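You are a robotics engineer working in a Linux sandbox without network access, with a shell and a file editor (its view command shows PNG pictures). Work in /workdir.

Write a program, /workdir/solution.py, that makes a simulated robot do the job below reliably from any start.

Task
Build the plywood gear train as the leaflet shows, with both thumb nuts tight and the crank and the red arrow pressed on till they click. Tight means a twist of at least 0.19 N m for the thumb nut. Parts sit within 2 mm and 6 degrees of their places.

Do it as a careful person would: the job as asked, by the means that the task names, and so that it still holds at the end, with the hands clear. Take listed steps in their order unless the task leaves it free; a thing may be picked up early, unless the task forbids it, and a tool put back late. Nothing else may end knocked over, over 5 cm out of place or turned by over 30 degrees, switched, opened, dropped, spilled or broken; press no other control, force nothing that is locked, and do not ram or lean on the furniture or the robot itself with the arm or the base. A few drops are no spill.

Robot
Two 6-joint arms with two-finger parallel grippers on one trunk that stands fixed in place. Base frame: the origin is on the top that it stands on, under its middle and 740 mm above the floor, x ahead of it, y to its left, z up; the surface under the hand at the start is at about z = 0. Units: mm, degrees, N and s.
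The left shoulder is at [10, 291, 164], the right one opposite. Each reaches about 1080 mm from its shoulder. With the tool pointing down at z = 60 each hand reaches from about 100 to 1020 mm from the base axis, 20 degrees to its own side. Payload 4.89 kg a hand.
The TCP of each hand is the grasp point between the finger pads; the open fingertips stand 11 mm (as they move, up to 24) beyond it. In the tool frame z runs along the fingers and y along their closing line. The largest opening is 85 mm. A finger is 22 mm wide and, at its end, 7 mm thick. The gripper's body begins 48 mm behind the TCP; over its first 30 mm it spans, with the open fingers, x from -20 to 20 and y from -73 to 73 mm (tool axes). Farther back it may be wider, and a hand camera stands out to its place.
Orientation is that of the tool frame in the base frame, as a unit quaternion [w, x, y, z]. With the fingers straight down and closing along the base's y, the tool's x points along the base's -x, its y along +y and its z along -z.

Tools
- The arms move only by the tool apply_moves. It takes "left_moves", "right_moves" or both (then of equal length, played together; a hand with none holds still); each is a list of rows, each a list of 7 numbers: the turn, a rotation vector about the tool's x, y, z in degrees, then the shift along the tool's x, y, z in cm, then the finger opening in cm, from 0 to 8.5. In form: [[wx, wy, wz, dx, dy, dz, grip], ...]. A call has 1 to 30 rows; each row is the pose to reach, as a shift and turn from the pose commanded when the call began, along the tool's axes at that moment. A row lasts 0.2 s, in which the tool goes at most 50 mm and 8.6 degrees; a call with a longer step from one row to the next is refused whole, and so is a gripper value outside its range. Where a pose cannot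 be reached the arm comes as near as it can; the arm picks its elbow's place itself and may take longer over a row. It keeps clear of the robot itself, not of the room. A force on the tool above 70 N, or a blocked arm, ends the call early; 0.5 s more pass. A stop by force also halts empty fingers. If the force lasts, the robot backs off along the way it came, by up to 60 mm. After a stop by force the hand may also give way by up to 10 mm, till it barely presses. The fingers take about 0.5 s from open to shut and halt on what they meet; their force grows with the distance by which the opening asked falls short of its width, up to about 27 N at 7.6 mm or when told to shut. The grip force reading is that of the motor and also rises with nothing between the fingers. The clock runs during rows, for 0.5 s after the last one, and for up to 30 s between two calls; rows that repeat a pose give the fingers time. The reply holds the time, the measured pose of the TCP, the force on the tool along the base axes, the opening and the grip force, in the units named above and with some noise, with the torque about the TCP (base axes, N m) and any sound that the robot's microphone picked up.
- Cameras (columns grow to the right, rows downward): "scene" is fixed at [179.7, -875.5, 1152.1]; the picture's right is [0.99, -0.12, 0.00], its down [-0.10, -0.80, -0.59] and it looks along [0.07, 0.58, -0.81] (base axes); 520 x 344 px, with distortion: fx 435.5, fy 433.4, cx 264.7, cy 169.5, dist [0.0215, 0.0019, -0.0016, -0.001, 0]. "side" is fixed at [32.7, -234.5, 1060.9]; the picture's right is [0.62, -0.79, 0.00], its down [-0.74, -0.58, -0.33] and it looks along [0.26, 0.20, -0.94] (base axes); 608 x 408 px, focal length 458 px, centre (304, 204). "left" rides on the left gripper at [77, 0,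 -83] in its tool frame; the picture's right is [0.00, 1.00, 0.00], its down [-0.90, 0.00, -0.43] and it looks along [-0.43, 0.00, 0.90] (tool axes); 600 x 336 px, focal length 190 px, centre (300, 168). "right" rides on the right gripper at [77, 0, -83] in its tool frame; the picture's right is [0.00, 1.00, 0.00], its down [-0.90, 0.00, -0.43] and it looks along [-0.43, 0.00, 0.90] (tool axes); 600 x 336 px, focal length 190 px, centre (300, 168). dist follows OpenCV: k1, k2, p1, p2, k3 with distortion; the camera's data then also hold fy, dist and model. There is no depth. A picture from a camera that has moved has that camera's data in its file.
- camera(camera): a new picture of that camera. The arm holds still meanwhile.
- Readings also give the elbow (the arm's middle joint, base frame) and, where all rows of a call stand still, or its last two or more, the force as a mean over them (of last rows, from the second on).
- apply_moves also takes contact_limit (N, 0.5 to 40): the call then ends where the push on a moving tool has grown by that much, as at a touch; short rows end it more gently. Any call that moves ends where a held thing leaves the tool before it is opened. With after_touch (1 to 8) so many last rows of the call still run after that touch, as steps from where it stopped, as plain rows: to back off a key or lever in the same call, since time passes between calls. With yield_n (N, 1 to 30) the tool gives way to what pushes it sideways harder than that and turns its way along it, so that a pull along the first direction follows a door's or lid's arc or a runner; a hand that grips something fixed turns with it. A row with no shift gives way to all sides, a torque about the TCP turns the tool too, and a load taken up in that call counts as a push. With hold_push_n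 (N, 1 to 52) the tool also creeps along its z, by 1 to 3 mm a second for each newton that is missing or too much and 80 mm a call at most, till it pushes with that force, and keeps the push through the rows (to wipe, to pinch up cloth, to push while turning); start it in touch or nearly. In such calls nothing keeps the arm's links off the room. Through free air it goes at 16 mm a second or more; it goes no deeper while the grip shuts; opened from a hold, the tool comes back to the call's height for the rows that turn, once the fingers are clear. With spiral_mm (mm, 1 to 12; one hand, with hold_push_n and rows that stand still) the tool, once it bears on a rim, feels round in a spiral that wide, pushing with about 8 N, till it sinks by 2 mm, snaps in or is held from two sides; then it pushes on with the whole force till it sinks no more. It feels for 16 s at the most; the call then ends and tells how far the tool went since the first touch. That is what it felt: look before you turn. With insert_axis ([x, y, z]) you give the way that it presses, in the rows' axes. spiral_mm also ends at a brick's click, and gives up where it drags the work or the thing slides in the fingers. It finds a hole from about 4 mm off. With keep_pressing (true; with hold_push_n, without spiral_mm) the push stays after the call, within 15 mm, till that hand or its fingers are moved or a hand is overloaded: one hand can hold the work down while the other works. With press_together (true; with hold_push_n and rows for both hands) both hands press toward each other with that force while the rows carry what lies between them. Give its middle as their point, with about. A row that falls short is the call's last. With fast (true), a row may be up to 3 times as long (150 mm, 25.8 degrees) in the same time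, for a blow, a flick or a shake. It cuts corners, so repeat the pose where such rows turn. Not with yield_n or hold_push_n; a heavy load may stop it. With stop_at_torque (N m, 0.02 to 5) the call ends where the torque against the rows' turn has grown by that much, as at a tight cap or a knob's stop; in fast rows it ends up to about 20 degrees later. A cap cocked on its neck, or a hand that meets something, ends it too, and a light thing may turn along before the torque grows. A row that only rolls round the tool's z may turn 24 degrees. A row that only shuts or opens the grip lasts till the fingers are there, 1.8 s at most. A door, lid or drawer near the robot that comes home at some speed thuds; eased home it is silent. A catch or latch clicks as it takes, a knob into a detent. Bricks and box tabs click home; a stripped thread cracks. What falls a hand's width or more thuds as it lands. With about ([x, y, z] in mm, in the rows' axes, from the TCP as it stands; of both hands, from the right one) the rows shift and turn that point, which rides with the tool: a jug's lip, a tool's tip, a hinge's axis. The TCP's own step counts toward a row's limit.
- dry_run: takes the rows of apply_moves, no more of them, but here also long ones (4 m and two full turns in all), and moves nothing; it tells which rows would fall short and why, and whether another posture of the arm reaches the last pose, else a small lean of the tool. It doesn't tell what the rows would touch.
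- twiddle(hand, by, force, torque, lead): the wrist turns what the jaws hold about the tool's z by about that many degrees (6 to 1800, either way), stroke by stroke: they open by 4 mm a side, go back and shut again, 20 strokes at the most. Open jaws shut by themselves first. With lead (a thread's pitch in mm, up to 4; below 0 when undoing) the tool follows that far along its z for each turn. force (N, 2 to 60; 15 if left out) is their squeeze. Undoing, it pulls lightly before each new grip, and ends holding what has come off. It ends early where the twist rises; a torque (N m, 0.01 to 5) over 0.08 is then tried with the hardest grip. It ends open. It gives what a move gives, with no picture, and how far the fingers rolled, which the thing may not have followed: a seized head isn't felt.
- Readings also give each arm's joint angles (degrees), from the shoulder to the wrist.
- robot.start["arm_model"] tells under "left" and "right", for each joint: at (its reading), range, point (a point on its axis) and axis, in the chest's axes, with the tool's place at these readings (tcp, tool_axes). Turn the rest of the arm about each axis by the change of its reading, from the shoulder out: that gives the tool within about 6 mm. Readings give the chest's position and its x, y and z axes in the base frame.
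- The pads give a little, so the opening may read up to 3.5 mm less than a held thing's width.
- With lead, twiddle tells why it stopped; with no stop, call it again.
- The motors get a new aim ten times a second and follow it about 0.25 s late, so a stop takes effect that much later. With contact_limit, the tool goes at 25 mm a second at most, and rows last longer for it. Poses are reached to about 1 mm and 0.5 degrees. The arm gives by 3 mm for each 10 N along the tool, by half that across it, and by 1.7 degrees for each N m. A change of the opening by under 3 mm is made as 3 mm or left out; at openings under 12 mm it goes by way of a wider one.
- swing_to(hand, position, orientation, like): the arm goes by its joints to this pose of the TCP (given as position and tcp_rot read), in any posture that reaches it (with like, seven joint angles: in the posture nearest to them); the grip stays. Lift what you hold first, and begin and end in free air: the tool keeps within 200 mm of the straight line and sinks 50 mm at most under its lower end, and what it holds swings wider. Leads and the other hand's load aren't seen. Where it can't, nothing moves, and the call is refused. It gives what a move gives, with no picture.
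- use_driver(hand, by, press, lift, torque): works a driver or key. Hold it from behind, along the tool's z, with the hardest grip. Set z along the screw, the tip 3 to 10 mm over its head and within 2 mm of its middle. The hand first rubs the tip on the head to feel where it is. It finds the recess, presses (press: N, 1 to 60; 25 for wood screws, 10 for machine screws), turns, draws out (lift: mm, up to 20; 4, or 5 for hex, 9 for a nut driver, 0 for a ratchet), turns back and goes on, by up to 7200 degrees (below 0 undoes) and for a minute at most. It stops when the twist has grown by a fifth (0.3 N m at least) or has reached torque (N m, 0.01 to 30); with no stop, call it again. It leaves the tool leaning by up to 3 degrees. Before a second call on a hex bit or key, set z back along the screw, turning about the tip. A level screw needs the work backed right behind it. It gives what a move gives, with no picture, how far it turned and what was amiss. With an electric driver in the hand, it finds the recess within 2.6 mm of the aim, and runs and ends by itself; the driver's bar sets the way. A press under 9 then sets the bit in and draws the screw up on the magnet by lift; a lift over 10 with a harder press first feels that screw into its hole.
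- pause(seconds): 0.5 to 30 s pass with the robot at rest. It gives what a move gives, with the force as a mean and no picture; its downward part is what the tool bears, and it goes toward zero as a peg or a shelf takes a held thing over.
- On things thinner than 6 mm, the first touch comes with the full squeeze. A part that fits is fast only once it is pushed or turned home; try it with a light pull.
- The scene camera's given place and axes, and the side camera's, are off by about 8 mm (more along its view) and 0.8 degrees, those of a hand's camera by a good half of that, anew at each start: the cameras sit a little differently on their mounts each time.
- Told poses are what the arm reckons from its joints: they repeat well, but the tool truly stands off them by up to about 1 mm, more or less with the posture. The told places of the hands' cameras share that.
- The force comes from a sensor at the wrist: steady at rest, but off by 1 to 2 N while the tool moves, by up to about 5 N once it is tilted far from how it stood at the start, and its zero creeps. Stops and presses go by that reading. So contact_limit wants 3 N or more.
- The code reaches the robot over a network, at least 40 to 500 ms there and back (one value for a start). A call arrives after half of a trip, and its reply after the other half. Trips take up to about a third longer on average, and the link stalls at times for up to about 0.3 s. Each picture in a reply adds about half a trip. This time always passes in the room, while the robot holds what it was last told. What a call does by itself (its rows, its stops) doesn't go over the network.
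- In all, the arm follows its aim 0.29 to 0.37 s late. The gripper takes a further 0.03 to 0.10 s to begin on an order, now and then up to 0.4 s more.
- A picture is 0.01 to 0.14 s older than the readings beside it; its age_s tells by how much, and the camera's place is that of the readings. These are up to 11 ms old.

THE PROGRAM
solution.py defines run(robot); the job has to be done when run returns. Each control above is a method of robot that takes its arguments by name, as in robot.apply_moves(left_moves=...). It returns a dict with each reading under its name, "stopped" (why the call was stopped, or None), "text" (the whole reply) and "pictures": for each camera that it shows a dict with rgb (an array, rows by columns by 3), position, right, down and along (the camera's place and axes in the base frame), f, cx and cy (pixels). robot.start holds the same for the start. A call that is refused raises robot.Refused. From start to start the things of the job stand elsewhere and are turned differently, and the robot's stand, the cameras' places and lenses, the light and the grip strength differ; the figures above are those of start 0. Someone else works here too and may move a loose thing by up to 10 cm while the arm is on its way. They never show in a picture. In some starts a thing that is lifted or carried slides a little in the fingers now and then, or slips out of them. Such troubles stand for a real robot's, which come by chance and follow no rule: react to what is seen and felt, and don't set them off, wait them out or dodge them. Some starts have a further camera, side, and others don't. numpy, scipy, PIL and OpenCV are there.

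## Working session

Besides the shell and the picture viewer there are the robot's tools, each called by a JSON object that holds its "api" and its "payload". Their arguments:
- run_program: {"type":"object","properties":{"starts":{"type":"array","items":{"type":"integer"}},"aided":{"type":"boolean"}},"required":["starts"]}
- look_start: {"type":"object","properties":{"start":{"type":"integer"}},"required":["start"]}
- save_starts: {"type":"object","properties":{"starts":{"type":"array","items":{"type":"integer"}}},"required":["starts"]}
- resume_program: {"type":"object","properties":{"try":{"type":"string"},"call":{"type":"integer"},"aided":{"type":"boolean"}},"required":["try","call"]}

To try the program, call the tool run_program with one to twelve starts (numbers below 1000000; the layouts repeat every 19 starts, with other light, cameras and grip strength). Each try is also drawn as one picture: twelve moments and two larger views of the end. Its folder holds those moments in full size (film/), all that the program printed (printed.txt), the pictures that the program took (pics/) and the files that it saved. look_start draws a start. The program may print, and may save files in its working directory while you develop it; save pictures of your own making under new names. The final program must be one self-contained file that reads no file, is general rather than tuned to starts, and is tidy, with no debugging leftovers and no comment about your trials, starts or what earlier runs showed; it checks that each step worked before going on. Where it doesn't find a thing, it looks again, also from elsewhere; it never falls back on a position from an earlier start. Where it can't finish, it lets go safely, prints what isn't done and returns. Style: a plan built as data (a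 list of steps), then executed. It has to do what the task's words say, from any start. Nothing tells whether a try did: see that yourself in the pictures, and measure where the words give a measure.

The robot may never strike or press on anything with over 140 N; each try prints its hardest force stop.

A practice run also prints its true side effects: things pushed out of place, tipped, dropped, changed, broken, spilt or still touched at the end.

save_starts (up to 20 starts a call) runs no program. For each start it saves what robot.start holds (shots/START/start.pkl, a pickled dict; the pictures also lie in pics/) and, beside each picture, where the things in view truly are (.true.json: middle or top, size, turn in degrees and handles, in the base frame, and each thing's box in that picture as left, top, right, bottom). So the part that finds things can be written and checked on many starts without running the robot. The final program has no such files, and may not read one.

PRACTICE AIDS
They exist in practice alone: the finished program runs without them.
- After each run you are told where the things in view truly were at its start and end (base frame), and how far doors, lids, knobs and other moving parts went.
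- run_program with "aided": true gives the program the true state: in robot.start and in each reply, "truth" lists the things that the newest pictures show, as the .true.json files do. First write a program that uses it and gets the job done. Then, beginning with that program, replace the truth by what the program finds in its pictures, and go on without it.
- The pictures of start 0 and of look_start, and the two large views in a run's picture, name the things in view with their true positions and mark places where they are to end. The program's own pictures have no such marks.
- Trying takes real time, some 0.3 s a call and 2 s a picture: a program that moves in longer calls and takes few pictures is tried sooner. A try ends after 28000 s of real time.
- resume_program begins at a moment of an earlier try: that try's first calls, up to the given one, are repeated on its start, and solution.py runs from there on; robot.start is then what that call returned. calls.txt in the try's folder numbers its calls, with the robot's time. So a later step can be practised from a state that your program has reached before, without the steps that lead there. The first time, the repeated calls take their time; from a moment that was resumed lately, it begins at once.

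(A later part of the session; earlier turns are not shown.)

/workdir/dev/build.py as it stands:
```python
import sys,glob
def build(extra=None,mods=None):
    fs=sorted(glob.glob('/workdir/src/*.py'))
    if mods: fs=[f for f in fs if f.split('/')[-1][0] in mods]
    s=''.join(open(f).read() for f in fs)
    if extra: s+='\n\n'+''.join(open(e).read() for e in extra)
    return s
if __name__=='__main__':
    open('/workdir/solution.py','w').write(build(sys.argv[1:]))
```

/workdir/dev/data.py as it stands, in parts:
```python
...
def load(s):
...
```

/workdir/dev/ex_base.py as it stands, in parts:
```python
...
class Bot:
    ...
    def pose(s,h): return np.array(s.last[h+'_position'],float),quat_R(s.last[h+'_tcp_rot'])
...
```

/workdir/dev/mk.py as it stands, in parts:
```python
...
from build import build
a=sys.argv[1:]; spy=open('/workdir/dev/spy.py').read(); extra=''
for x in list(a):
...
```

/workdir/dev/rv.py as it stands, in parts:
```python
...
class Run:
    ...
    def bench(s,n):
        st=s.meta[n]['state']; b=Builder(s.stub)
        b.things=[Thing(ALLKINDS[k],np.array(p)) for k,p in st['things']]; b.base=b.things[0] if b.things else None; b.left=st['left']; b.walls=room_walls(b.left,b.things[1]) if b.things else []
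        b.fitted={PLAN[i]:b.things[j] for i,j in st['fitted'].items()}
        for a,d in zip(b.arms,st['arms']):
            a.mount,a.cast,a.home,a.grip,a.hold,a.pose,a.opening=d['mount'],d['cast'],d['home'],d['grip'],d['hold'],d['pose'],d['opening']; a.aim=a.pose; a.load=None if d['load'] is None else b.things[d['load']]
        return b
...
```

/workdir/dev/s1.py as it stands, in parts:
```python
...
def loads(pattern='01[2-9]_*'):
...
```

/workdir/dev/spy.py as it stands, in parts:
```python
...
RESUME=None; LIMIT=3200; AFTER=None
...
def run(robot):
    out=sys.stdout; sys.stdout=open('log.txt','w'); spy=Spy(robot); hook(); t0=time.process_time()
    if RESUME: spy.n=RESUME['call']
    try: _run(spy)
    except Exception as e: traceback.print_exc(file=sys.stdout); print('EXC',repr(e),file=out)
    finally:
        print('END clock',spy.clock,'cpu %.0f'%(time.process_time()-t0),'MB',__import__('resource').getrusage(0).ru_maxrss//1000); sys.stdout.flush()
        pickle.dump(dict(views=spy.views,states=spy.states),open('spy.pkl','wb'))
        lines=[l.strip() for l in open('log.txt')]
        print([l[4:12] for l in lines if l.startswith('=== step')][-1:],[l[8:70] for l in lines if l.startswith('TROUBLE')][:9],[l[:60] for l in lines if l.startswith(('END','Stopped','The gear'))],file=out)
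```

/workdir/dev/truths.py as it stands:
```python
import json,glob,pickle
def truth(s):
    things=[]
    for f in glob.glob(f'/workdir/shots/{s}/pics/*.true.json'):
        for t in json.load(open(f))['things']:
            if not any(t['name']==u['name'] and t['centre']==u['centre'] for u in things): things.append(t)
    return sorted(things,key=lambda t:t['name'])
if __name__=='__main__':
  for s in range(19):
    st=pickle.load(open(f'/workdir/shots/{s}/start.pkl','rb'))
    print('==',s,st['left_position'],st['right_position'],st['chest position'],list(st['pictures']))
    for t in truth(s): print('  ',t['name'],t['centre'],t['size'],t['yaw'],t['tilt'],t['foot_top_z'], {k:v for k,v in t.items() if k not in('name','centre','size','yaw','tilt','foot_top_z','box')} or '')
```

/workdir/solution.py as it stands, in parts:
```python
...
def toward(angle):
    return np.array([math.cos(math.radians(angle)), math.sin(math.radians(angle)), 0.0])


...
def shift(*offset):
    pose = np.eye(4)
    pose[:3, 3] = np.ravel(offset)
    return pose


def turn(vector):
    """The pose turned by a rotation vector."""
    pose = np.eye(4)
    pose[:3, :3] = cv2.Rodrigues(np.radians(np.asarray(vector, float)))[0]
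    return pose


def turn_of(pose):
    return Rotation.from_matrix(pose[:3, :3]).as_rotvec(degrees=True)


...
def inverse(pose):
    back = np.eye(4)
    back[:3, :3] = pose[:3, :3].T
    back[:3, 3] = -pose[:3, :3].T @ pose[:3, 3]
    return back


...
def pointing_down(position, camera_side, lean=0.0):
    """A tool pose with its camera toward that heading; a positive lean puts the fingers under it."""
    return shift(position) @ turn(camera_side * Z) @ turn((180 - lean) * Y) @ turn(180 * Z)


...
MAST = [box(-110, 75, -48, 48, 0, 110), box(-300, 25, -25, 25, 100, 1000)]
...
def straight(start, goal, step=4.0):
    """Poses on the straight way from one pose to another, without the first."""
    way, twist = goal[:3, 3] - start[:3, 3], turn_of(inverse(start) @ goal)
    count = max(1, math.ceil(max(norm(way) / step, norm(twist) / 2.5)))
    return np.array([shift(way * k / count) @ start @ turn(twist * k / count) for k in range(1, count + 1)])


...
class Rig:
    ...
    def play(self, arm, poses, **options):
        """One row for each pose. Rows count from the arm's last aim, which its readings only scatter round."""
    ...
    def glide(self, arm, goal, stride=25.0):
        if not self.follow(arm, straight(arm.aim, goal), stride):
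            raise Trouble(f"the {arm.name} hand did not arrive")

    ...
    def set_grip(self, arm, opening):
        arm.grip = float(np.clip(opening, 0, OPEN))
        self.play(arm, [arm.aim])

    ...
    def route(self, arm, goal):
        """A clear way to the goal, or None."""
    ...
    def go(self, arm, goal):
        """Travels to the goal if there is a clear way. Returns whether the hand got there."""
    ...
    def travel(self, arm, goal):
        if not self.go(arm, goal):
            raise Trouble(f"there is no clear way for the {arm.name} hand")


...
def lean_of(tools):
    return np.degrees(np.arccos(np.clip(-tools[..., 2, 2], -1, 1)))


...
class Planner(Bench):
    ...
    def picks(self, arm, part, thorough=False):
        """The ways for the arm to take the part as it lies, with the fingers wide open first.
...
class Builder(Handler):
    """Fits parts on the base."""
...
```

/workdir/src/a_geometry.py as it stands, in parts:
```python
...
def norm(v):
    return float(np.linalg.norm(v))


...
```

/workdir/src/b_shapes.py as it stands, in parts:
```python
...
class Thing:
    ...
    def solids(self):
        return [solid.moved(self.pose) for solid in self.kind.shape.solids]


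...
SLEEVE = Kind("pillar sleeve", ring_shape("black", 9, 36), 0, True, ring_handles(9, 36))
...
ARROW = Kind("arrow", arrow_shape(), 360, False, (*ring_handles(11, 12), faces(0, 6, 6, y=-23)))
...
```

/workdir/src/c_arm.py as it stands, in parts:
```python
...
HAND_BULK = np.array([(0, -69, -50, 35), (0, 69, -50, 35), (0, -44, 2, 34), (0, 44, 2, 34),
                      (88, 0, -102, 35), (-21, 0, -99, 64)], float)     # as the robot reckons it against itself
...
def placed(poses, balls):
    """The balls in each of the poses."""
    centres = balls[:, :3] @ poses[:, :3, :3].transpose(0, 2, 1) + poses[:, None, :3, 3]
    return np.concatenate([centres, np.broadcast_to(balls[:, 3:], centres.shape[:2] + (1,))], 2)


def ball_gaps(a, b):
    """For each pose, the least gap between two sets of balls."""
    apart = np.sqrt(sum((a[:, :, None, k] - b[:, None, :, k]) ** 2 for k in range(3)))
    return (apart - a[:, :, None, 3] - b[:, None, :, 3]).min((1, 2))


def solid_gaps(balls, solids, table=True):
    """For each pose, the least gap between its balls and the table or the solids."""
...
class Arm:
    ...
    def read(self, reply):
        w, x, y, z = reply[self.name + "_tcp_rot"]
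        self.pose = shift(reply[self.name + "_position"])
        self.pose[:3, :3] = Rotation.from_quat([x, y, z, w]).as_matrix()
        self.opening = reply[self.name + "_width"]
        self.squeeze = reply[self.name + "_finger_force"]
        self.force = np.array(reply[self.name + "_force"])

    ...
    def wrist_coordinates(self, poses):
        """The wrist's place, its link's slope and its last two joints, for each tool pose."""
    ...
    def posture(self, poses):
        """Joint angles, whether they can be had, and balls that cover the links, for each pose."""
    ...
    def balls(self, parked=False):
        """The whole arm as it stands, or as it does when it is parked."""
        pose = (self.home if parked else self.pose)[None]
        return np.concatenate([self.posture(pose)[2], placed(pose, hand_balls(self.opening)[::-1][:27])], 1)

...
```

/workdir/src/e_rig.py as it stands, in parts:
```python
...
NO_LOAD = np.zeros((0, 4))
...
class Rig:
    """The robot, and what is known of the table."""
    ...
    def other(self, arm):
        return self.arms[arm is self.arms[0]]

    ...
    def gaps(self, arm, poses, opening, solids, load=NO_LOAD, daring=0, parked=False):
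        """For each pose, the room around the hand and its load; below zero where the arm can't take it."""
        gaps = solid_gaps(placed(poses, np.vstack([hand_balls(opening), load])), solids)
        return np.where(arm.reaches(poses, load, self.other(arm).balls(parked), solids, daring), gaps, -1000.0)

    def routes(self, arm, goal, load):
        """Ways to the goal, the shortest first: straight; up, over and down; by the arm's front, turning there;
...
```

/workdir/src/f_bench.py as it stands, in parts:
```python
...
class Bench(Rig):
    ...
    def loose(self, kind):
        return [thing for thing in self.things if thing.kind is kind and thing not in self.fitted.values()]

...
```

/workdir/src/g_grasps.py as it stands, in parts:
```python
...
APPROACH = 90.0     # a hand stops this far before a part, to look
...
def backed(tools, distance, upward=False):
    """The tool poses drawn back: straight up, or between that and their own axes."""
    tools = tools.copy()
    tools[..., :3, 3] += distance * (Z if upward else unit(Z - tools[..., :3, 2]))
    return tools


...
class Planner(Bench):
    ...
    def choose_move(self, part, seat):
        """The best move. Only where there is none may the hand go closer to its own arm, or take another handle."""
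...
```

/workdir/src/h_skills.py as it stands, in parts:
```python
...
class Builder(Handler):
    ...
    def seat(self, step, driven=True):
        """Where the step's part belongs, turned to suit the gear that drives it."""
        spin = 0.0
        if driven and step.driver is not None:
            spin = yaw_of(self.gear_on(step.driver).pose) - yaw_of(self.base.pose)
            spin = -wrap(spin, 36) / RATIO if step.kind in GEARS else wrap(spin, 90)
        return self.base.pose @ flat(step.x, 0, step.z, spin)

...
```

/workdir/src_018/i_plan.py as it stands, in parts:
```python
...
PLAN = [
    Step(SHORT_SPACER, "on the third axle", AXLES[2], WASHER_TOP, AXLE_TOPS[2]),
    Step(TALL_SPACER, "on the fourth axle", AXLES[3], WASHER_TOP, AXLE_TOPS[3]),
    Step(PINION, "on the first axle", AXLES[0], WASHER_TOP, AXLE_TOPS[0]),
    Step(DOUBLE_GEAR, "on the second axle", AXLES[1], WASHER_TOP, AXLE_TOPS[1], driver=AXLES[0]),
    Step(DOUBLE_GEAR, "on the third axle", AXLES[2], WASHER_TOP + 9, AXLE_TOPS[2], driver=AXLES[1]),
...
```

```bash
cd /workdir && export OMP_NUM_THREADS=1 OPENBLAS_NUM_THREADS=1 && cat > dev/u6.py <<'EOF'
exec(open('/workdir/dev/rv.py').read())
R=Run('019_start81'); b=R.bench(345); step=PLAN[7]; part=b.loose(SLEEVE)[0]
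m=b.choose_move(part,b.seat(step)); arm=m.arm; arm.opening=m.opening; goal=backed(part.pose@m.grasp,APPROACH); o=b.other(arm); o.pose=o.home
print(arm.pose.round(1),goal.round(2),arm.wrist_coordinates(np.array([arm.pose,goal])).round(),arm.posture(np.array([arm.pose,goal]))[0].round())
so=b.solids()
for way in list(b.routes(arm,goal,NO_LOAD))[:17]:
    g=b.gaps(arm,way,arm.opening,so); J,pos,links=arm.posture(way); hand=placed(way,HAND_BULK); k=g.argmin()
    print(len(way),k,(g<0).sum(),'%.0f'%g.min(),pos.all(),'%.0f %.0f %.0f other %.0f'%(ball_gaps(hand,links[:,:15]).min(),ball_gaps(links[:,26:],links[:,:13]).min(),solid_gaps(links[:,15:],so).min(),ball_gaps(np.concatenate([links[:,9:],hand],1),o.balls()).min()),g[-1],J[k].round())
R=Run('019_start83'); b=R.bench(443); step=PLAN[11]; part=b.loose(ARROW)[0]
m=b.choose_move(part,b.seat(step)); arm=m.arm; T=part.pose@m.grasp; print(T.round(2),b.daring)
for z in(90,60,45,36,30,15,0):
    P=backed(T,z)[None]; J,pos,links=arm.posture(P); hand=placed(P,HAND_BULK)[0]; L=links[0]
    D=np.linalg.norm(hand[:,None,:3]-L[None,:15,:3],axis=2)-hand[:,3:]-L[None,:15,3]
    print(z,P[0,:3,3].round(),J[0].round(),D.min(1).round(),D.argmin(1),ball_gaps(links[:,26:],links[:,:13]).round())
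EOF
python dev/u6.py
```

```text
[[-9.000e-01 -3.000e-01  0.000e+00  3.305e+02]
 [-3.000e-01  9.000e-01  0.000e+00  4.993e+02]
 [-0.000e+00  0.000e+00 -1.000e+00  2.607e+02]
 [ 0.000e+00  0.000e+00  0.000e+00  1.000e+00]] [[-6.6000e-01 -7.1000e-01 -2.4000e-01  3.1892e+02]
 [-6.7000e-01  7.1000e-01 -2.4000e-01 -3.3135e+02]
 [ 3.4000e-01  0.0000e+00 -9.4000e-01  1.2488e+02]
 [ 0.0000e+00  0.0000e+00  0.0000e+00  1.0000e+00]] [[ 330.  499.  503.   90.   90.  -24.]
 [ 377. -273.  352.   86.   70.  101.]] [[-45. -35. 126.  91.  90. -24.]
 [ 55.  42.  68. 114.  70. 101.]]
160 159 0 99 True 152 217 106 other 25 99.42858421441119 [ 55.  42.  68. 114.  70. 101.]
160 159 0 99 True 153 219 106 other 25 99.42858421441125 [ 55.  42.  68. 114.  70. 101.]
171 147 6 -1000 True 157 225 106 other 4 99.42858421441119 [55. 36. 48. 87. 71. 98.]
171 149 4 -1000 True 157 225 106 other 4 99.42858421441125 [ 55.  37.  45.  86.  71. 100.]
183 152 13 -1000 True 157 225 106 other -6 99.42858421441119 [54. 38. 33. 75. 71. 97.]
183 154 11 -1000 True 157 225 106 other -6 99.42858421441125 [54. 40. 29. 73. 71. 99.]
198 153 28 -1000 False 157 225 106 other -6 99.42858421441119 [53. 39. 19. 61. 72. 91.]
198 153 28 -1000 False 157 225 106 other -6 99.42858421441125 [48. 38. 19. 61. 72. 91.]
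161 160 0 99 True 141 216 106 other 25 99.42858421441119 [ 55.  42.  68. 114.  70. 101.]
161 160 0 99 True 153 219 106 other 25 99.42858421441125 [ 55.  42.  68. 114.  70. 101.]
172 150 4 -1000 True 157 225 106 other 4 99.42858421441119 [ 55.  36.  46.  86.  70. 101.]
172 150 4 -1000 True 157 225 106 other 4 99.42858421441125 [ 54.  36.  47.  87.  70. 101.]
184 155 11 -1000 True 157 225 106 other -6 99.42858421441119 [ 54.  38.  34.  75.  70. 101.]
184 156 10 -1000 True 157 225 106 other -6 99.42858421441125 [ 54.  39.  31.  74.  70. 101.]
199 160 22 -1000 False 157 225 106 other -6 99.42858421441119 [ 53.  40.  17.  60.  70. 101.]
199 161 21 -1000 False 157 225 106 other -6 99.42858421441125 [ 52.  39.  18.  61.  70. 101.]
168 167 0 99 True 163 222 115 other 25 99.42858421441119 [ 55.  42.  68. 114.  70. 101.]
[[   0.64    0.56   -0.53  156.35]
 [   0.43   -0.83   -0.36 -355.16]
 [  -0.64   -0.     -0.77   29.73]
 [   0.      0.      0.      1.  ]] 0
90 [ 182. -338.  114.] [  8. -20. 141.  84. 107. 159.] [ 33.  94.  25.  55. 156.  52.] [6 3 5 2 5 5] [149.]
60 [ 173. -344.   86.] [  7. -18. 145.  90. 107. 158.] [ 27.  85.  31.  43. 149.  38.] [6 2 5 1 5 5] [126.]
45 [ 169. -347.   72.] [  6. -17. 147.  94. 107. 158.] [ 27.  80.  36.  36. 147.  32.] [6 2 1 1 5 5] [115.]
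36 [ 167. -348.   64.] [  6. -16. 149.  96. 108. 158.] [ 28.  77.  31.  31. 147.  29.] [6 1 0 0 5 5] [108.]
30 [ 165. -349.   58.] [  6. -16. 149.  97. 108. 158.] [ 29.  74.  27.  27. 147.  28.] [6 1 0 0 5 5] [104.]
15 [ 161. -352.   44.] [  5. -14. 151. 101. 108. 157.] [ 33.  67.  19.  19. 146.  25.] [6 1 0 0 0 5] [92.]
0 [ 156. -355.   30.] [  4. -12. 153. 105. 108. 157.] [ 38.  59.  12.  12. 139.  24.] [6 0 0 0 0 5] [79.]
```

```bash
cd /workdir && tail -45 runs/016_start26/solution.py; cat dev/t1.py | tail -20; python - <<'EOF'
import pickle,collections,re
D=pickle.load(open('/workdir/runs/013_start23/dry.pkl','rb'))[0]
C=collections.Counter(re.sub(r'[\d.]+','#',d[-1])[:330] for d in D)
for k,v in C.most_common(12): print(v,k)
EOF
```

```text
    Step(SLEEVE, "on the first post", POSTS[0], PLATE_TOP, POST_TOP),
    Step(SLEEVE, "on the second post", POSTS[1], PLATE_TOP, POST_TOP),
    Step(BRIDGE, "on the sleeves", 0, BRIDGE_SEAT, SQUARE_TOP),
    Step(NUT, "tight on the first post", POSTS[0], NUT_SEAT, POST_TOP, **SCREWED),
    Step(NUT, "tight on the second post", POSTS[1], NUT_SEAT, POST_TOP, **SCREWED),
    Step(ARROW, "pressed on the output gear", AXLES[3], SHOULDER, SQUARE_TOP, driver=AXLES[3], **PRESSED),
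    Step(CRANK, "pressed on the drive pinion", AXLES[0], SHOULDER, SQUARE_TOP, driver=AXLES[0], **PRESSED),
]


def run(robot):
    builder, to_do = Builder(robot), list(PLAN)
    try:
        builder.survey()
        while to_do:
            builder.carry_out(to_do[0])
            to_do.pop(0)
        print("The gear train is built.")
    except Trouble as trouble:
        print(f"Stopped, because {trouble}. Not done: {'; '.join(map(str, to_do))}.")
    builder.recover()
    for arm in builder.arms:
        with contextlib.suppress(Trouble):
            builder.park(arm)

def run(robot):
    import pickle,re
    b=Builder(robot); arm=b.arms[1]; rng=np.random.default_rng(1); out=[]
    b.glide(arm,shift(0,0,max(0,300-arm.pose[2,3]))@arm.pose,44); b.go(arm,arm.home)
    while len(out)<260:
        R=rng.uniform(95,170); a=rng.uniform(-30,60); p=arm.root*(1,1,0)+R*toward(a)+rng.uniform(15,35)*Z
        d=a+rng.uniform(-50,50); L=rng.uniform(15,60)
        T=pointing_down(p,d,L) if rng.random()<.5 else pointing_down(p,d+180,-L)
        if T[:2,2]@toward(a)[:2]>0: T=pointing_down(p,d,-L) if rng.random()<.5 else pointing_down(p,d+180,L)
        P=np.array([backed(T,160),backed(T,90),T]); _,poss,links=arm.posture(P); hand=placed(P,HAND_BULK); g=ball_gaps(hand,links[:,:15]); w=ball_gaps(links[:,26:],links[:,:13])
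        if not poss.all() or not -25<g[2]<12 or g[:2].min()<12 or w[:2].min()<30: continue
        way=b.route(arm,P[0])
        if way is None: continue
        rows=list(way[np.linspace(0,len(way)-1,20).round().astype(int)[1:]])+[P[1],T]
        rows=[[*map(float,turn_of(s)),*map(float,s[:3,3]/10),3.8] for s in inverse(arm.aim)@np.array(rows)]
        try: t=robot.dry_run(right_moves=rows)['text']
        except robot.Refused as e: t='REF '+str(e)
        out.append((T,g[2],w[2],t.split('\ntruth')[0]))
    pickle.dump(out,open('dry.pkl','wb'))
    print(out[0][1:])
      out=[]
      arm=rig.arms[1]
      rng=np.random.default_rng(0)
      n=0
      while n<260:
        R=rng.uniform(105,260); az=rng.uniform(-20,85); z=rng.choice([25,60,130]); side=az+180+rng.choice([0,0,0,180,180,90,-90])+rng.uniform(-30,30); lean=rng.uniform(-50,50)
        goal=pointing_down(arm.root*[1,1,0]+R*toward(az)+z*Z,side,lean)
        j,possible,links=arm.posture(goal[None])
        hand=hand_balls(40); hb=placed(goal[None],np.vstack([hand[hand[:,3]>15],(0,0,0,22+40/2.5)]))
        g1=ball_gaps(hb,links[:,:25])[0]; g2=ball_gaps(links[:,26:],links[:,:13])[0]
        if not possible[0] or min(g1,g2)<-35 or min(g1,g2)>45: continue
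        n+=1
        up=shift(0,0,0)@goal; a,b=arm.wrist_coordinates(np.array([arm.pose,goal]))
        way=rig.sweep(arm,[a,b+np.r_[unit(b[:2]-arm.root[:2])*120,60,0,0,0],b],True); way=way[np.unique(np.linspace(0,len(way)-1,6).astype(int))[1:]]
        rows=[[*map(float,turn_of(s)),*map(float,s[:3,3]/10),4.0] for s in inverse(arm.pose)@way]
        try: r=robot.dry_run(right_moves=rows)
        except robot.Refused as e: print('refused',e); continue
        out.append((goal,g1,g2,r['text'],len(rows)))
      pickle.dump(out,open('dry.pkl','wb'))
    sys.stdout.flush()
215 left hand would fall short: row # (row #: the arm would meet the robot's body; short by # mm and # degrees; no clear posture reaches the last pose from here)
210 right hand would fall short: row # (row #: the arm would meet the robot's body; short by # mm and # degrees; no clear posture reaches the last pose from here)
18 every row is in reach
16 right hand would fall short: row # (row #: the arm would meet the robot's body; short by # mm and # degrees; no clear posture reaches the last pose from here; it does with the tool turned by [-#, #, #] degrees about the base axes)
11 left hand would fall short: row #, #, # (row #: joint # at its end (# is at the shoulder); short by # mm and # degrees; no clear posture reaches the last pose from here)
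10 left hand would fall short: row # (row #: the arm would meet the robot's body; short by # mm and # degrees; no clear posture reaches the last pose from here; it does with the tool turned by [-#, #, #] degrees about the base axes)
9 left hand would fall short: row # (row #: the arm can't take that pose from this posture; short by # mm and # degrees; no clear posture reaches the last pose from here; it does with the tool turned by [#, #, #] degrees about the base axes)
8 left hand would fall short: row #, # (row #: joint # at its end (# is at the shoulder); short by # mm and # degrees; no clear posture reaches the last pose from here)
8 left hand would fall short: row # (row #: the arm can't take that pose from this posture; short by # mm and # degrees; no clear posture reaches the last pose from here; it does with the tool turned by [-#, #, #] degrees about the base axes)
8 right hand would fall short: row #, #, # (row #: joint # at its end (# is at the shoulder); short by # mm and # degrees; no clear posture reaches the last pose from here)
8 right hand would fall short: row # (row #: the arm can't take that pose from this posture; short by # mm and # degrees; no clear posture reaches the last pose from here; it does with the tool turned by [#, #, #] degrees about the base axes)
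7 left hand would fall short: row #, # (row #: the arm would meet the other arm; short by # mm and # degrees; no clear posture reaches the last pose from here)
```

```bash
cd /workdir && export OMP_NUM_THREADS=1 OPENBLAS_NUM_THREADS=1 && cat > dev/u7.py <<'EOF'
exec(open('/workdir/dev/rv.py').read())
import base64,zlib
R=Run('019_start83'); b=R.bench(443); step=PLAN[11]; part=b.loose(ARROW)[0]; arm=b.arms[1]
m=b.choose_move(part,b.seat(step)); C=[(part.pose@m.grasp,38,22)]
for a in b.arms: a.pose=a.home.copy()
b.daring=35
for p in b.picks(arm,part,True):
    T=part.pose@p.grasps; print(p.width,p.opening,len(T))
    if p.opening-p.width==8: C+=[(t,p.opening,p.width) for t in T]
P=np.array([c[0] for c in C]); J,pos,L=arm.posture(P); g=ball_gaps(placed(P,HAND_BULK),L[:,:15])
print(len(C),np.percentile(g,[0,25,50,75,90,100]).round(),np.percentile(J[:,2],[0,25,50,75,100]).round(),np.percentile(lean_of(P),[0,25,50,75,100]).round())
rng=np.random.default_rng(0); idx=[0]+[i for i in rng.permutation(len(C)) if g[i]>-12][:420]
C=[C[i] for i in idx]; print(len(C))
open('/workdir/solution.py','w').write(build()+'''
import pickle,base64,zlib
C=pickle.loads(zlib.decompress(base64.b64decode(%r)))
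def run(robot):
    b=Builder(robot); arm=b.arms[1]; out=[]
    b.glide(arm,shift(0,0,max(0,300-arm.pose[2,3]))@arm.pose,44); b.go(arm,arm.home)
    for T,op,w in C:
        P=np.array([backed(T,160),backed(T,90),T])
        way=b.route(arm,P[0])
        if way is None: continue
        rows=list(way[np.linspace(0,len(way)-1,20).round().astype(int)[1:]])+[P[1],T]
        rows=[[*map(float,turn_of(s)),*map(float,s[:3,3]/10),op/10] for s in inverse(arm.aim)@np.array(rows)]
        try: t=robot.dry_run(right_moves=rows)['text']
        except robot.Refused as e: t='REF '+str(e)
        out.append((T,op,w,t.split('\\ntruth')[0]))
    pickle.dump(out,open('dry.pkl','wb'))
    print(out[0][1:])
'''%base64.b64encode(zlib.compress(pickle.dumps(C))))
EOF
python dev/u7.py
```

```text
22 38 24
22 30 51
22 27 51
52 [-29. -19. -15.  -1.   4.  12.] [149. 153. 155. 156. 158.] [40. 40. 40. 50. 50.]
24
```

{"api": "run_program", "payload": {"starts": [83], "aided": true}}

```text
start 83: the program ran to its end; ended at 9 s after 26 calls; force stops 0; side effects: none; picture: runs/020_start83/film.png
truly, at the start (base frame, mm): gear train base middle [292.0, 3.0, 37.0], turned -84.0 degrees; drive pinion middle [187.0, 475.0, 34.0], turned -76.0 degrees; double gear middle [305.0, 341.0, 24.0], turned 14.0 degrees; double gear middle [172.0, -63.0, 8.0], turned 125.0 degrees; output gear middle [160.0, 363.0, 35.0], turned 28.0 degrees; short spacer middle [129.0, 297.0, 5.0], turned -76.0 degrees; tall spacer middle [243.0, 339.0, 25.0], turned 49.0 degrees; pillar sleeve middle [149.0, -298.0, 18.0], turned -29.0 degrees; pillar sleeve middle [288.0, -276.0, 34.0], turned 45.0 degrees; bridge plate middle [332.0, -305.0, 28.0], turned -90.0 degrees; thumb nut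 middle [391.0, -186.0, 6.0], turned 52.0 degrees; thumb nut middle [239.0, -430.0, 22.0], turned -173.0 degrees; crank middle [234.0, -320.0, 27.0], turned 179.0 degrees; arrow middle [149.0, -348.0, 6.0], turned -161.0 degrees; gear parts board middle [270.0, 290.0, 8.0], turned -90.0 degrees; gear train leaflet middle [561.0, -44.0, 133.0], turned -90.0 degrees
truly, at the end (base frame, mm): gear train base middle [292.0, 3.0, 37.0], turned -84.0 degrees; drive pinion middle [187.0, 475.0, 34.0], turned -76.0 degrees; double gear middle [305.0, 341.0, 24.0], turned 14.0 degrees; double gear middle [172.0, -63.0, 8.0], turned 125.0 degrees; output gear middle [160.0, 363.0, 35.0], turned 28.0 degrees; short spacer middle [129.0, 297.0, 5.0], turned -76.0 degrees; tall spacer middle [243.0, 339.0, 25.0], turned 49.0 degrees; pillar sleeve middle [149.0, -298.0, 18.0], turned -29.0 degrees; pillar sleeve middle [288.0, -276.0, 34.0], turned 45.0 degrees; bridge plate middle [332.0, -305.0, 28.0], turned -90.0 degrees; thumb nut middle [391.0, -186.0, 6.0], turned 52.0 degrees; thumb nut middle [239.0, -430.0, 22.0], turned -173.0 degrees; crank middle [234.0, -320.0, 27.0], turned 179.0 degrees; arrow middle [149.0, -348.0, 6.0], turned -161.0 degrees; bridge parts board middle [270.0, -305.0, 13.0], turned -90.0 degrees; gear parts board middle [270.0, 290.0, 8.0], turned -90.0 degrees
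(38, 22, 'every row is in reach')
```

```bash
cd /workdir && export OMP_NUM_THREADS=1 OPENBLAS_NUM_THREADS=1 && python - <<'EOF'
import pickle,re
for T,op,w,t in pickle.load(open('/workdir/runs/020_start83/dry.pkl','rb')): print(T[:3,3].round(),T[:3,2].round(2),T[:3,0].round(2),op,t[:140])
s=open('/workdir/solution.py').read(); i=s.rindex('def run(robot):')
open('/workdir/solution.py','w').write(s[:i]+'''
def run(robot):
    import sys; sys.stdout=open('log.txt','w')
    b=Builder(robot); arm=b.arms[1]
    b.glide(arm,shift(0,0,max(0,300-arm.pose[2,3]))@arm.pose,44); b.go(arm,arm.home); b.set_grip(arm,38)
    def dry(P):
        rows=[[*map(float,turn_of(s)),*map(float,s[:3,3]/10),3.8] for s in inverse(arm.aim)@np.array(P)]
        return robot.dry_run(right_moves=rows)['text'].split('\\ntruth')[0]
    def show(r): print(r['right_position'],r['right_joint angles'],arm.posture(arm.pose[None])[0].round(),[l[:300] for l in r['text'].split('\\n') if 'reach' in l or 'stopped' in l])
    T=C[0][0]
    b.travel(arm,backed(T,160)); b.glide(arm,backed(T,90))
    print('coarse',dry([T])); print('fine',dry(straight(arm.aim,T,3.2)))
    for z in (40,30,25,20,15,10,5): print(z,dry([backed(T,z)]))
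    show(b.play(arm,straight(arm.aim,T,3.2),contact_limit=6))
    print('then',dry([T]))
    show(b.play(arm,straight(arm.aim,T,3.2)))
    show(b.play(arm,straight(arm.aim,T,40)))
    b.glide(arm,backed(T,90))
    show(b.play(arm,straight(arm.aim,T,18),contact_limit=6))
    b.glide(arm,backed(T,90))
    sys.stdout.flush()
''')
EOF
```

```text
[ 156. -355.   30.] [-0.53 -0.36 -0.77] [ 0.64  0.43 -0.64] 38 every row is in reach
[ 157. -349.   29.] [-0.34 -0.69 -0.64] [-0.28 -0.58  0.77] 30 right hand would fall short: row 21 (row 21: the arm would meet the robot's body; short by 32.0 mm and 0.0 degrees; no clear posture reaches
[ 154. -355.   29.] [-0.28 -0.58 -0.77] [ 0.34  0.69 -0.64] 30 right hand would fall short: row 21 (row 21: the arm would meet the robot's body; short by 52.0 mm and 0.0 degrees; no clear posture reaches
[ 154. -356.   27.] [-0.42 -0.48 -0.77] [-0.5  -0.58  0.64] 30 right hand would fall short: row 21 (row 21: the arm would meet the robot's body; short by 25.0 mm and 0.0 degrees; no clear posture reaches
[ 157. -353.   28.] [-0.42 -0.48 -0.77] [ 0.5   0.58 -0.64] 30 right hand would fall short: row 21 (row 21: the arm would meet the robot's body; short by 14.0 mm and 0.0 degrees; another posture of the a
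[ 154. -355.   29.] [-0.28 -0.58 -0.77] [-0.34 -0.69  0.64] 30 right hand would fall short: row 21 (row 21: the arm would meet the robot's body; short by 52.0 mm and 0.0 degrees; no clear posture reaches
[ 156. -350.   29.] [-0.28 -0.58 -0.77] [-0.34 -0.69  0.64] 30 right hand would fall short: row 21 (row 21: the arm would meet the robot's body; short by 44.0 mm and 0.0 degrees; no clear posture reaches
[ 158. -352.   29.] [-0.42 -0.48 -0.77] [-0.5  -0.58  0.64] 30 every row is in reach
[ 156. -356.   29.] [-0.53 -0.36 -0.77] [-0.64 -0.43  0.64] 30 every row is in reach
[ 158. -352.   29.] [-0.42 -0.48 -0.77] [ 0.5   0.58 -0.64] 30 every row is in reach
[ 158. -352.   29.] [-0.42 -0.48 -0.77] [-0.5  -0.58  0.64] 30 right hand would fall short: row 21 (row 21: the arm would meet the robot's body; short by 13.0 mm and 0.0 degrees; another posture of the a
[ 155. -352.   27.] [-0.34 -0.69 -0.64] [-0.28 -0.58  0.77] 30 right hand would fall short: row 21 (row 21: the arm would meet the robot's body; short by 39.0 mm and 0.0 degrees; no clear posture reaches
[ 158. -351.   29.] [-0.5  -0.58 -0.64] [-0.42 -0.48  0.77] 30 every row is in reach
[ 156. -355.   30.] [-0.53 -0.36 -0.77] [ 0.64  0.43 -0.64] 38 every row is in reach
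[ 156. -351.   29.] [-0.28 -0.58 -0.77] [ 0.34  0.69 -0.64] 30 right hand would fall short: row 21 (row 21: the arm would meet the robot's body; short by 46.0 mm and 0.0 degrees; no clear posture reaches
[ 159. -350.   30.] [-0.5  -0.58 -0.64] [-0.42 -0.48  0.77] 30 every row is in reach
[ 157. -353.   28.] [-0.42 -0.48 -0.77] [-0.5  -0.58  0.64] 30 right hand would fall short: row 21 (row 21: the arm would meet the robot's body; short by 14.0 mm and 0.0 degrees; another posture of the a
[ 156. -350.   29.] [-0.28 -0.58 -0.77] [ 0.34  0.69 -0.64] 30 right hand would fall short: row 21 (row 21: the arm would meet the robot's body; short by 44.0 mm and 0.0 degrees; no clear posture reaches
[ 154. -356.   27.] [-0.42 -0.48 -0.77] [ 0.5   0.58 -0.64] 30 right hand would fall short: row 21 (row 21: the arm would meet the robot's body; short by 25.0 mm and 0.0 degrees; no clear posture reaches
[ 157. -349.   30.] [-0.34 -0.69 -0.64] [-0.28 -0.58  0.77] 30 right hand would fall short: row 21 (row 21: the arm would meet the robot's body; short by 31.0 mm and 0.0 degrees; no clear posture reaches
[ 158. -352.   29.] [-0.42 -0.48 -0.77] [ 0.5   0.58 -0.64] 30 every row is in reach
[ 158. -352.   28.] [-0.5  -0.58 -0.64] [-0.42 -0.48  0.77] 30 every row is in reach
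[ 156. -351.   29.] [-0.28 -0.58 -0.77] [-0.34 -0.69  0.64] 30 right hand would fall short: row 21 (row 21: the arm would meet the robot's body; short by 46.0 mm and 0.0 degrees; no clear posture reaches
[ 159. -351.   29.] [-0.5  -0.58 -0.64] [-0.42 -0.48  0.77] 30 every row is in reach
```

{"api": "run_program", "payload": {"starts": [83], "aided": true}}

```text
start 83: the program ran to its end; ended at 27 s after 21 calls; force stops 0; side effects: none; picture: runs/021_start83/film.png
truly, at the start (base frame, mm): gear train base middle [292.0, 3.0, 37.0], turned -84.0 degrees; drive pinion middle [187.0, 475.0, 34.0], turned -76.0 degrees; double gear middle [305.0, 341.0, 24.0], turned 14.0 degrees; double gear middle [172.0, -63.0, 8.0], turned 125.0 degrees; output gear middle [160.0, 363.0, 35.0], turned 28.0 degrees; short spacer middle [129.0, 297.0, 5.0], turned -76.0 degrees; tall spacer middle [243.0, 339.0, 25.0], turned 49.0 degrees; pillar sleeve middle [149.0, -298.0, 18.0], turned -29.0 degrees; pillar sleeve middle [288.0, -276.0, 34.0], turned 45.0 degrees; bridge plate middle [332.0, -305.0, 28.0], turned -90.0 degrees; thumb nut middle [391.0, -186.0, 6.0], turned 52.0 degrees; thumb nut middle [239.0, -430.0, 22.0], turned -173.0 degrees; crank middle [234.0, -320.0, 27.0], turned 179.0 degrees; arrow middle [149.0, -348.0, 6.0], turned -161.0 degrees; gear parts board middle [270.0, 290.0, 8.0], turned -90.0 degrees; gear train leaflet middle [561.0, -44.0, 133.0], turned -90.0 degrees
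truly, at the end (base frame, mm): gear train base middle [292.0, 3.0, 37.0], turned -84.0 degrees; drive pinion middle [187.0, 475.0, 34.0], turned -76.0 degrees; double gear middle [305.0, 341.0, 24.0], turned 14.0 degrees; double gear middle [172.0, -63.0, 8.0], turned 125.0 degrees; output gear middle [160.0, 363.0, 35.0], turned 28.0 degrees; short spacer middle [129.0, 297.0, 5.0], turned -76.0 degrees; tall spacer middle [243.0, 339.0, 25.0], turned 49.0 degrees; pillar sleeve middle [149.0, -298.0, 18.0], turned -29.0 degrees; pillar sleeve middle [288.0, -276.0, 34.0], turned 45.0 degrees; bridge plate middle [332.0, -305.0, 28.0], turned -90.0 degrees; thumb nut middle [391.0, -186.0, 6.0], turned 52.0 degrees; thumb nut middle [239.0, -430.0, 22.0], turned -173.0 degrees; crank middle [234.0, -320.0, 27.0], turned 179.0 degrees; arrow middle [149.0, -348.0, 6.0], turned -161.0 degrees; bridge parts board middle [270.0, -305.0, 13.0], turned -90.0 degrees; gear parts board middle [270.0, 290.0, 8.0], turned -90.0 degrees
```

```bash
cd /workdir && cat runs/021_start83/log.txt
```

```text
coarse right hand would fall short: row 1 (row 1: the arm would meet the robot's body; short by 25.0 mm and 0.0 degrees; another posture of the arm reaches the last pose)
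fine right hand would fall short: row 23, 24, 25, 26, 27, 28, 29 (row 23: the arm would meet the robot's body; short by 5.0 mm and 0.0 degrees; another posture of the arm reaches the last pose)
40 every row is in reach
30 every row is in reach
25 every row is in reach
20 right hand would fall short: row 1 (row 1: the arm would meet the robot's body; short by 4.0 mm and 0.0 degrees; no clear posture reaches the last pose from here; it does with the tool turned by [10.0, 6.0, -10.0] degrees about the base axes)
15 right hand would fall short: row 1 (row 1: the arm would meet the robot's body; short by 9.0 mm and 0.0 degrees; no clear posture reaches the last pose from here; it does with the tool turned by [10.0, 6.0, -10.0] degrees about the base axes)
10 right hand would fall short: row 1 (row 1: the arm would meet the robot's body; short by 14.0 mm and 0.0 degrees; no clear posture reaches the last pose from here; it does with the tool turned by [10.0, 6.0, -10.0] degrees about the base axes)
5 right hand would fall short: row 1 (row 1: the arm would meet the robot's body; short by 19.0 mm and 0.0 degrees; another posture of the arm reaches the last pose)
[163.0, -351.3, 51.9] [5.2, -15.0, 0.0, 150.3, 98.6, 108.0, 157.4] [[  5. -15. 150.  99. 108. 157.]] ["right hand out of reach, approached as far as the arm can: row 23 (row 23: the arm would meet the robot's body; short by 5.0 mm and 0.0 degrees)"]
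then right hand would fall short: row 1 (row 1: the arm would meet the robot's body; short by 23.0 mm and 0.0 degrees; another posture of the arm reaches the last pose)
[163.1, -351.2, 51.9] [5.2, -15.0, 0.0, 150.3, 98.6, 108.0, 157.4] [[  5. -15. 150.  99. 108. 157.]] ["right hand out of reach, approached as far as the arm can: row 2 (row 2: the arm would meet the robot's body; short by 6.0 mm and 0.0 degrees)"]
[163.1, -351.2, 51.9] [5.2, -15.0, 0.0, 150.3, 98.6, 108.0, 157.4] [[  5. -15. 150.  99. 108. 157.]] ["right hand out of reach, approached as far as the arm can: row 1 (row 1: the arm would meet the robot's body; short by 24.0 mm and 0.0 degrees)"]
[163.2, -350.5, 51.9] [5.4, -15.5, 0.0, 150.4, 98.7, 107.9, 157.5] [[  5. -15. 150.  99. 108. 158.]] ["right hand out of reach, approached as far as the arm can: row 4 (row 4: the arm would meet the robot's body; short by 6.0 mm and 0.0 degrees)"]
```

```bash
cd /workdir && export OMP_NUM_THREADS=1 OPENBLAS_NUM_THREADS=1 && cat > dev/x_dry.py <<'EOF'
def run(robot):
    import pickle
    b=Builder(robot); arm=b.arms[1]; odd=int(abs(robot.start['right_position'][0]*10)); rng=np.random.default_rng(odd); out=[]
    b.glide(arm,shift(0,0,max(0,300-arm.pose[2,3]))@arm.pose,44); b.go(arm,arm.home); b.go(b.arms[0],b.arms[0].home)
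    def ask(kind,P):
        way=b.route(arm,P[0])
        if way is None: return 0
        rows=list(way[np.linspace(0,len(way)-1,20).round().astype(int)[1:]])+list(P[1:])
        rows=[[*map(float,turn_of(s)),*map(float,s[:3,3]/10),arm.grip/10] for s in inverse(arm.aim)@np.array(rows)]
        try: t=robot.dry_run(right_moves=rows)['text']
        except robot.Refused as e: t='REF '+str(e)
        out.append((kind,P,arm.grip,t.split('\ntruth')[0])); return 1
    for op in (14,26,38,55,85):
        b.set_grip(arm,op); n=0
        while n<70:
            R=rng.uniform(70,115); a=rng.uniform(-30,60); p=arm.root*(1,1,0)+R*toward(a)+rng.uniform(15,35)*Z
            d=a+rng.uniform(-40,40); L=rng.uniform(25,62)
            T=pointing_down(p,d,L) if rng.random()<.5 else pointing_down(p,d+180,-L)
            if T[:2,2]@toward(a)[:2]>0: continue
            far=shift(70*toward(a))@T
            P=np.array([backed(far,120),far,T]); _,poss,links=arm.posture(P); g=ball_gaps(placed(P,HAND_BULK),links[:,:15])
            if not poss[:2].all() or g[:2].min()<15: continue
            n+=ask('foot',P)
        n=0
        while n<70:
            p=np.array([rng.uniform(200,480),-rng.uniform(60,520),rng.uniform(18,50)])
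            T=pointing_down(p,rng.uniform(0,360),rng.choice([-1,1])*rng.uniform(35,66))@turn(rng.uniform(-20,20)*Z)
            P=np.array([backed(T,90,True),T]); _,poss,links=arm.posture(P); g=ball_gaps(placed(P,HAND_BULK),links[:,:15]); w=ball_gaps(links[:,26:],links[:,:13]); s=solid_gaps(links[:,15:],MAST)
            if b.gaps(arm,P,op,b.solids()).min()<0 or (min(g.min(),w.min()-25,s.min()-10)>45 and rng.random()<.93): continue
            n+=ask('lean',P)
    pickle.dump(out,open('dry.pkl','wb'))
EOF
python - <<'EOF'
import sys; sys.path.insert(0,'/workdir/dev')
from build import build
open('/workdir/solution.py','w').write(build()+open('/workdir/dev/x_dry.py').read())
EOF
```

```text
(no output)
```

{"api": "run_program", "payload": {"starts": [83,85], "aided": true}}

```text
start 83: the simulator could not run this start; take another

start 85: the simulator could not run this start; take another
```

```bash
cd /workdir; ls runs | tail -4; ls -la runs/022_start83 2>/dev/null; tail -5 runs/022_start83/printed.txt 2>/dev/null; wc -l runs/022*/calls.txt; tail -3 runs/022_start83/calls.txt | cut -c1-300; free -m; ps aux | grep -i python | head
```

```text
020_start83
021_start83
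022_start83
022_start85
total 128
drwxr-xr-x  4 agent agent   4096 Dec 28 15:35 .
drwxr-xr-x 84 agent agent   4096 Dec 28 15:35 ..
drwxr-xr-x  2 agent agent   4096 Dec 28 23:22 .link
drwxr-xr-x  2 agent agent   4096 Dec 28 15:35 pics
-rw-r--r--  1 agent agent      0 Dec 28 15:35 printed.txt
-rw-r--r--  1 agent agent 112149 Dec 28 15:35 solution.py
               total        used        free      shared  buff/cache   available
Mem:            3984         308        3731          13         136        3676
Swap:              0           0           0
agent    26024  0.0  0.0   4320  2736 ?        S    23:22   0:00 grep -i pythonwc: 'runs/022*/calls.txt': No such file or directory
tail: cannot open 'runs/022_start83/calls.txt' for reading: No such file or directory
```

```bash
cd /workdir && export OMP_NUM_THREADS=1 OPENBLAS_NUM_THREADS=1 && python - <<'EOF'
s=open('/workdir/dev/x_dry.py').read()
s=s.replace("T=pointing_down(p,d,L) if rng.random()<.5 else pointing_down(p,d+180,-L)","T=pointing_down(p,d,-L) if rng.random()<.5 else pointing_down(p,d+180,L)")
s=s.replace("    import pickle\n","    import pickle,time\n    t0=time.time()\n").replace("while n<70:","while n<70 and time.time()-t0<700:")
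open('/workdir/dev/x_dry.py','w').write(s)
s=open('/workdir/dev/spy.py').read()
s=s.replace("    if RESUME: spy.n=RESUME['call']\n","""    if RESUME: spy.n=RESUME['call']
    import signal
    def late(*a): raise RuntimeError('too much processor time')
    try: signal.signal(signal.SIGVTALRM,late); signal.setitimer(signal.ITIMER_VIRTUAL,1200)
    except Exception as e: print('no timer',e)
""")
open('/workdir/dev/spy.py','w').write(s)
EOF
cat dev/fake.py; cat > dev/u8.py <<'EOF'
exec(open('/workdir/dev/data.py').read()); exec(open('/workdir/dev/x_dry.py').read())
class F:
    class Refused(Exception): pass
    start=pickle.load(open('/workdir/shots/7/start.pkl','rb'))
    def dry_run(s,**k): return dict(text='ok')
def play(self,arm,poses,**o): arm.pose=arm.aim=poses[-1]; arm.opening=arm.grip; return dict(stopped=None)
Rig.play=play
os.chdir('/tmp'); t=time.time(); run(F()); print(len(pickle.load(open('dry.pkl','rb'))),time.time()-t)
EOF
timeout 500 python dev/u8.py
```

```text
# kinematic stand-in for the robot: no pictures, no contacts
import pickle,numpy as np,sys
from scipy.spatial.transform import Rotation as Rot
sys.path.insert(0,'/workdir/dev')
from truths import truth
class Fake:
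    class Refused(Exception): pass
    def __init__(s,n):
        s.n=n; s.start=pickle.load(open(f'/workdir/shots/{n}/start.pkl','rb')); s.r=dict(s.start); s.rows=0
    def apply_moves(s,**k):
        for h in('left','right'):
            if h+'_moves' in k:
                rows=np.array(k[h+'_moves']); s.rows+=len(rows); prev=np.zeros(7)
                for r in rows:
                    assert np.linalg.norm(r[3:6]-prev[3:6])<=5.0 and np.degrees((Rot.from_rotvec(prev[:3],degrees=True).inv()*Rot.from_rotvec(r[:3],degrees=True)).magnitude())<=8.6,(r,prev); prev=r
                q=s.r[h+'_tcp_rot']; R=Rot.from_quat([*q[1:],q[0]])
                s.r[h+'_position']=list(s.r[h+'_position']+R.apply(r[3:6]*10)); q=(R*Rot.from_rotvec(r[:3],degrees=True)).as_quat(); s.r[h+'_tcp_rot']=[q[3],*q[:3]]; s.r[h+'_width']=r[6]*10
        return s.r
    def pause(s,**k): return s.r
    def camera(s,camera):
        h=camera; q=s.r[h+'_tcp_rot']; R=Rot.from_quat([*q[1:],q[0]])
        p=dict(s.start['pictures'][h],position=s.r[h+'_position']+R.apply([77,0,-83]),right=R.apply([0,1,0]),down=R.apply([-.9026,0,-.4305]),along=R.apply([-.4305,0,.9026]))
        return {'pictures':{h:p},'truth':truth(s.n)}
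700 17.781556367874146
```

```bash
cd /workdir && python - <<'EOF'
import sys; sys.path.insert(0,'/workdir/dev')
from build import build
open('/workdir/solution.py','w').write(build()+open('/workdir/dev/x_dry.py').read())
EOF
tail -32 solution.py | grep -n "while\|t0"
```

```text
3:    t0=time.time()
16:        while n<70 and time.time()-t0<700:
26:        while n<70 and time.time()-t0<700:
```

{"api": "run_program", "payload": {"starts": [83,85], "aided": true}}

```text
start 83: the program ran to its end; ended at 178 s after 708 calls; force stops 0; side effects: none; picture: runs/023_start83/film.png
truly, at the start (base frame, mm): gear train base middle [292.0, 3.0, 37.0], turned -84.0 degrees; drive pinion middle [187.0, 475.0, 34.0], turned -76.0 degrees; double gear middle [305.0, 341.0, 24.0], turned 14.0 degrees; double gear middle [172.0, -63.0, 8.0], turned 125.0 degrees; output gear middle [160.0, 363.0, 35.0], turned 28.0 degrees; short spacer middle [129.0, 297.0, 5.0], turned -76.0 degrees; tall spacer middle [243.0, 339.0, 25.0], turned 49.0 degrees; pillar sleeve middle [149.0, -298.0, 18.0], turned -29.0 degrees; pillar sleeve middle [288.0, -276.0, 34.0], turned 45.0 degrees; bridge plate middle [332.0, -305.0, 28.0], turned -90.0 degrees; thumb nut middle [391.0, -186.0, 6.0], turned 52.0 degrees; thumb nut middle [239.0, -430.0, 22.0], turned -173.0 degrees; crank middle [234.0, -320.0, 27.0], turned 179.0 degrees; arrow middle [149.0, -348.0, 6.0], turned -161.0 degrees; gear parts board middle [270.0, 290.0, 8.0], turned -90.0 degrees; gear train leaflet middle [561.0, -44.0, 133.0], turned -90.0 degrees
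truly, at the end (base frame, mm): gear train base middle [292.0, 3.0, 37.0], turned -84.0 degrees; drive pinion middle [187.0, 475.0, 34.0], turned -76.0 degrees; double gear middle [305.0, 341.0, 24.0], turned 14.0 degrees; double gear middle [172.0, -63.0, 8.0], turned 125.0 degrees; output gear middle [160.0, 363.0, 35.0], turned 28.0 degrees; short spacer middle [129.0, 297.0, 5.0], turned -76.0 degrees; tall spacer middle [243.0, 339.0, 25.0], turned 49.0 degrees; pillar sleeve middle [149.0, -298.0, 18.0], turned -29.0 degrees; pillar sleeve middle [288.0, -276.0, 34.0], turned 45.0 degrees; bridge plate middle [332.0, -305.0, 28.0], turned -90.0 degrees; thumb nut middle [391.0, -186.0, 6.0], turned 52.0 degrees; thumb nut middle [239.0, -430.0, 22.0], turned -173.0 degrees; crank middle [234.0, -320.0, 27.0], turned 179.0 degrees; arrow middle [149.0, -348.0, 6.0], turned -161.0 degrees; bridge parts board middle [270.0, -305.0, 13.0], turned -90.0 degrees; gear parts board middle [270.0, 290.0, 8.0], turned -90.0 degrees

start 85: the program ran to its end; ended at 160 s after 708 calls; force stops 0; side effects: none; picture: runs/023_start85/film.png
truly, at the start (base frame, mm): gear train base middle [314.0, 50.0, 37.0], turned 76.0 degrees; drive pinion middle [277.0, 507.0, 34.0], turned -142.0 degrees; double gear middle [364.0, 350.0, 24.0], turned -77.0 degrees; double gear middle [174.0, 185.0, 8.0], turned -52.0 degrees; output gear middle [197.0, 415.0, 33.0], turned -161.0 degrees; short spacer middle [394.0, 280.0, 21.0], turned 55.0 degrees; tall spacer middle [300.0, 371.0, 25.0], turned 155.0 degrees; pillar sleeve middle [442.0, -191.0, 18.0], turned -38.0 degrees; pillar sleeve middle [322.0, -203.0, 34.0], turned -90.0 degrees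; bridge plate middle [382.0, -255.0, 28.0], turned -90.0 degrees; thumb nut middle [261.0, -424.0, 6.0], turned 79.0 degrees; thumb nut middle [198.0, -206.0, 6.0], turned 91.0 degrees; crank middle [290.0, -291.0, 27.0], turned -60.0 degrees; arrow middle [172.0, -90.0, 6.0], turned 88.0 degrees; gear train leaflet middle [608.0, 17.0, 133.0], turned -90.0 degrees; gear parts board middle [320.0, 340.0, 8.0], turned -90.0 degrees
truly, at the end (base frame, mm): gear train base middle [314.0, 50.0, 37.0], turned 76.0 degrees; drive pinion middle [277.0, 507.0, 34.0], turned -142.0 degrees; double gear middle [364.0, 350.0, 24.0], turned -77.0 degrees; double gear middle [174.0, 185.0, 8.0], turned -52.0 degrees; output gear middle [197.0, 415.0, 33.0], turned -161.0 degrees; short spacer middle [394.0, 280.0, 21.0], turned 55.0 degrees; tall spacer middle [300.0, 371.0, 25.0], turned 155.0 degrees; pillar sleeve middle [442.0, -191.0, 18.0], turned -38.0 degrees; pillar sleeve middle [322.0, -203.0, 34.0], turned -90.0 degrees; bridge plate middle [382.0, -255.0, 28.0], turned -90.0 degrees; thumb nut middle [261.0, -424.0, 6.0], turned 79.0 degrees; thumb nut middle [198.0, -206.0, 6.0], turned 91.0 degrees; crank middle [290.0, -291.0, 27.0], turned -60.0 degrees; arrow middle [172.0, -90.0, 6.0], turned 88.0 degrees; gear parts board middle [320.0, 340.0, 8.0], turned -90.0 degrees; bridge parts board middle [320.0, -255.0, 13.0], turned -90.0 degrees
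```

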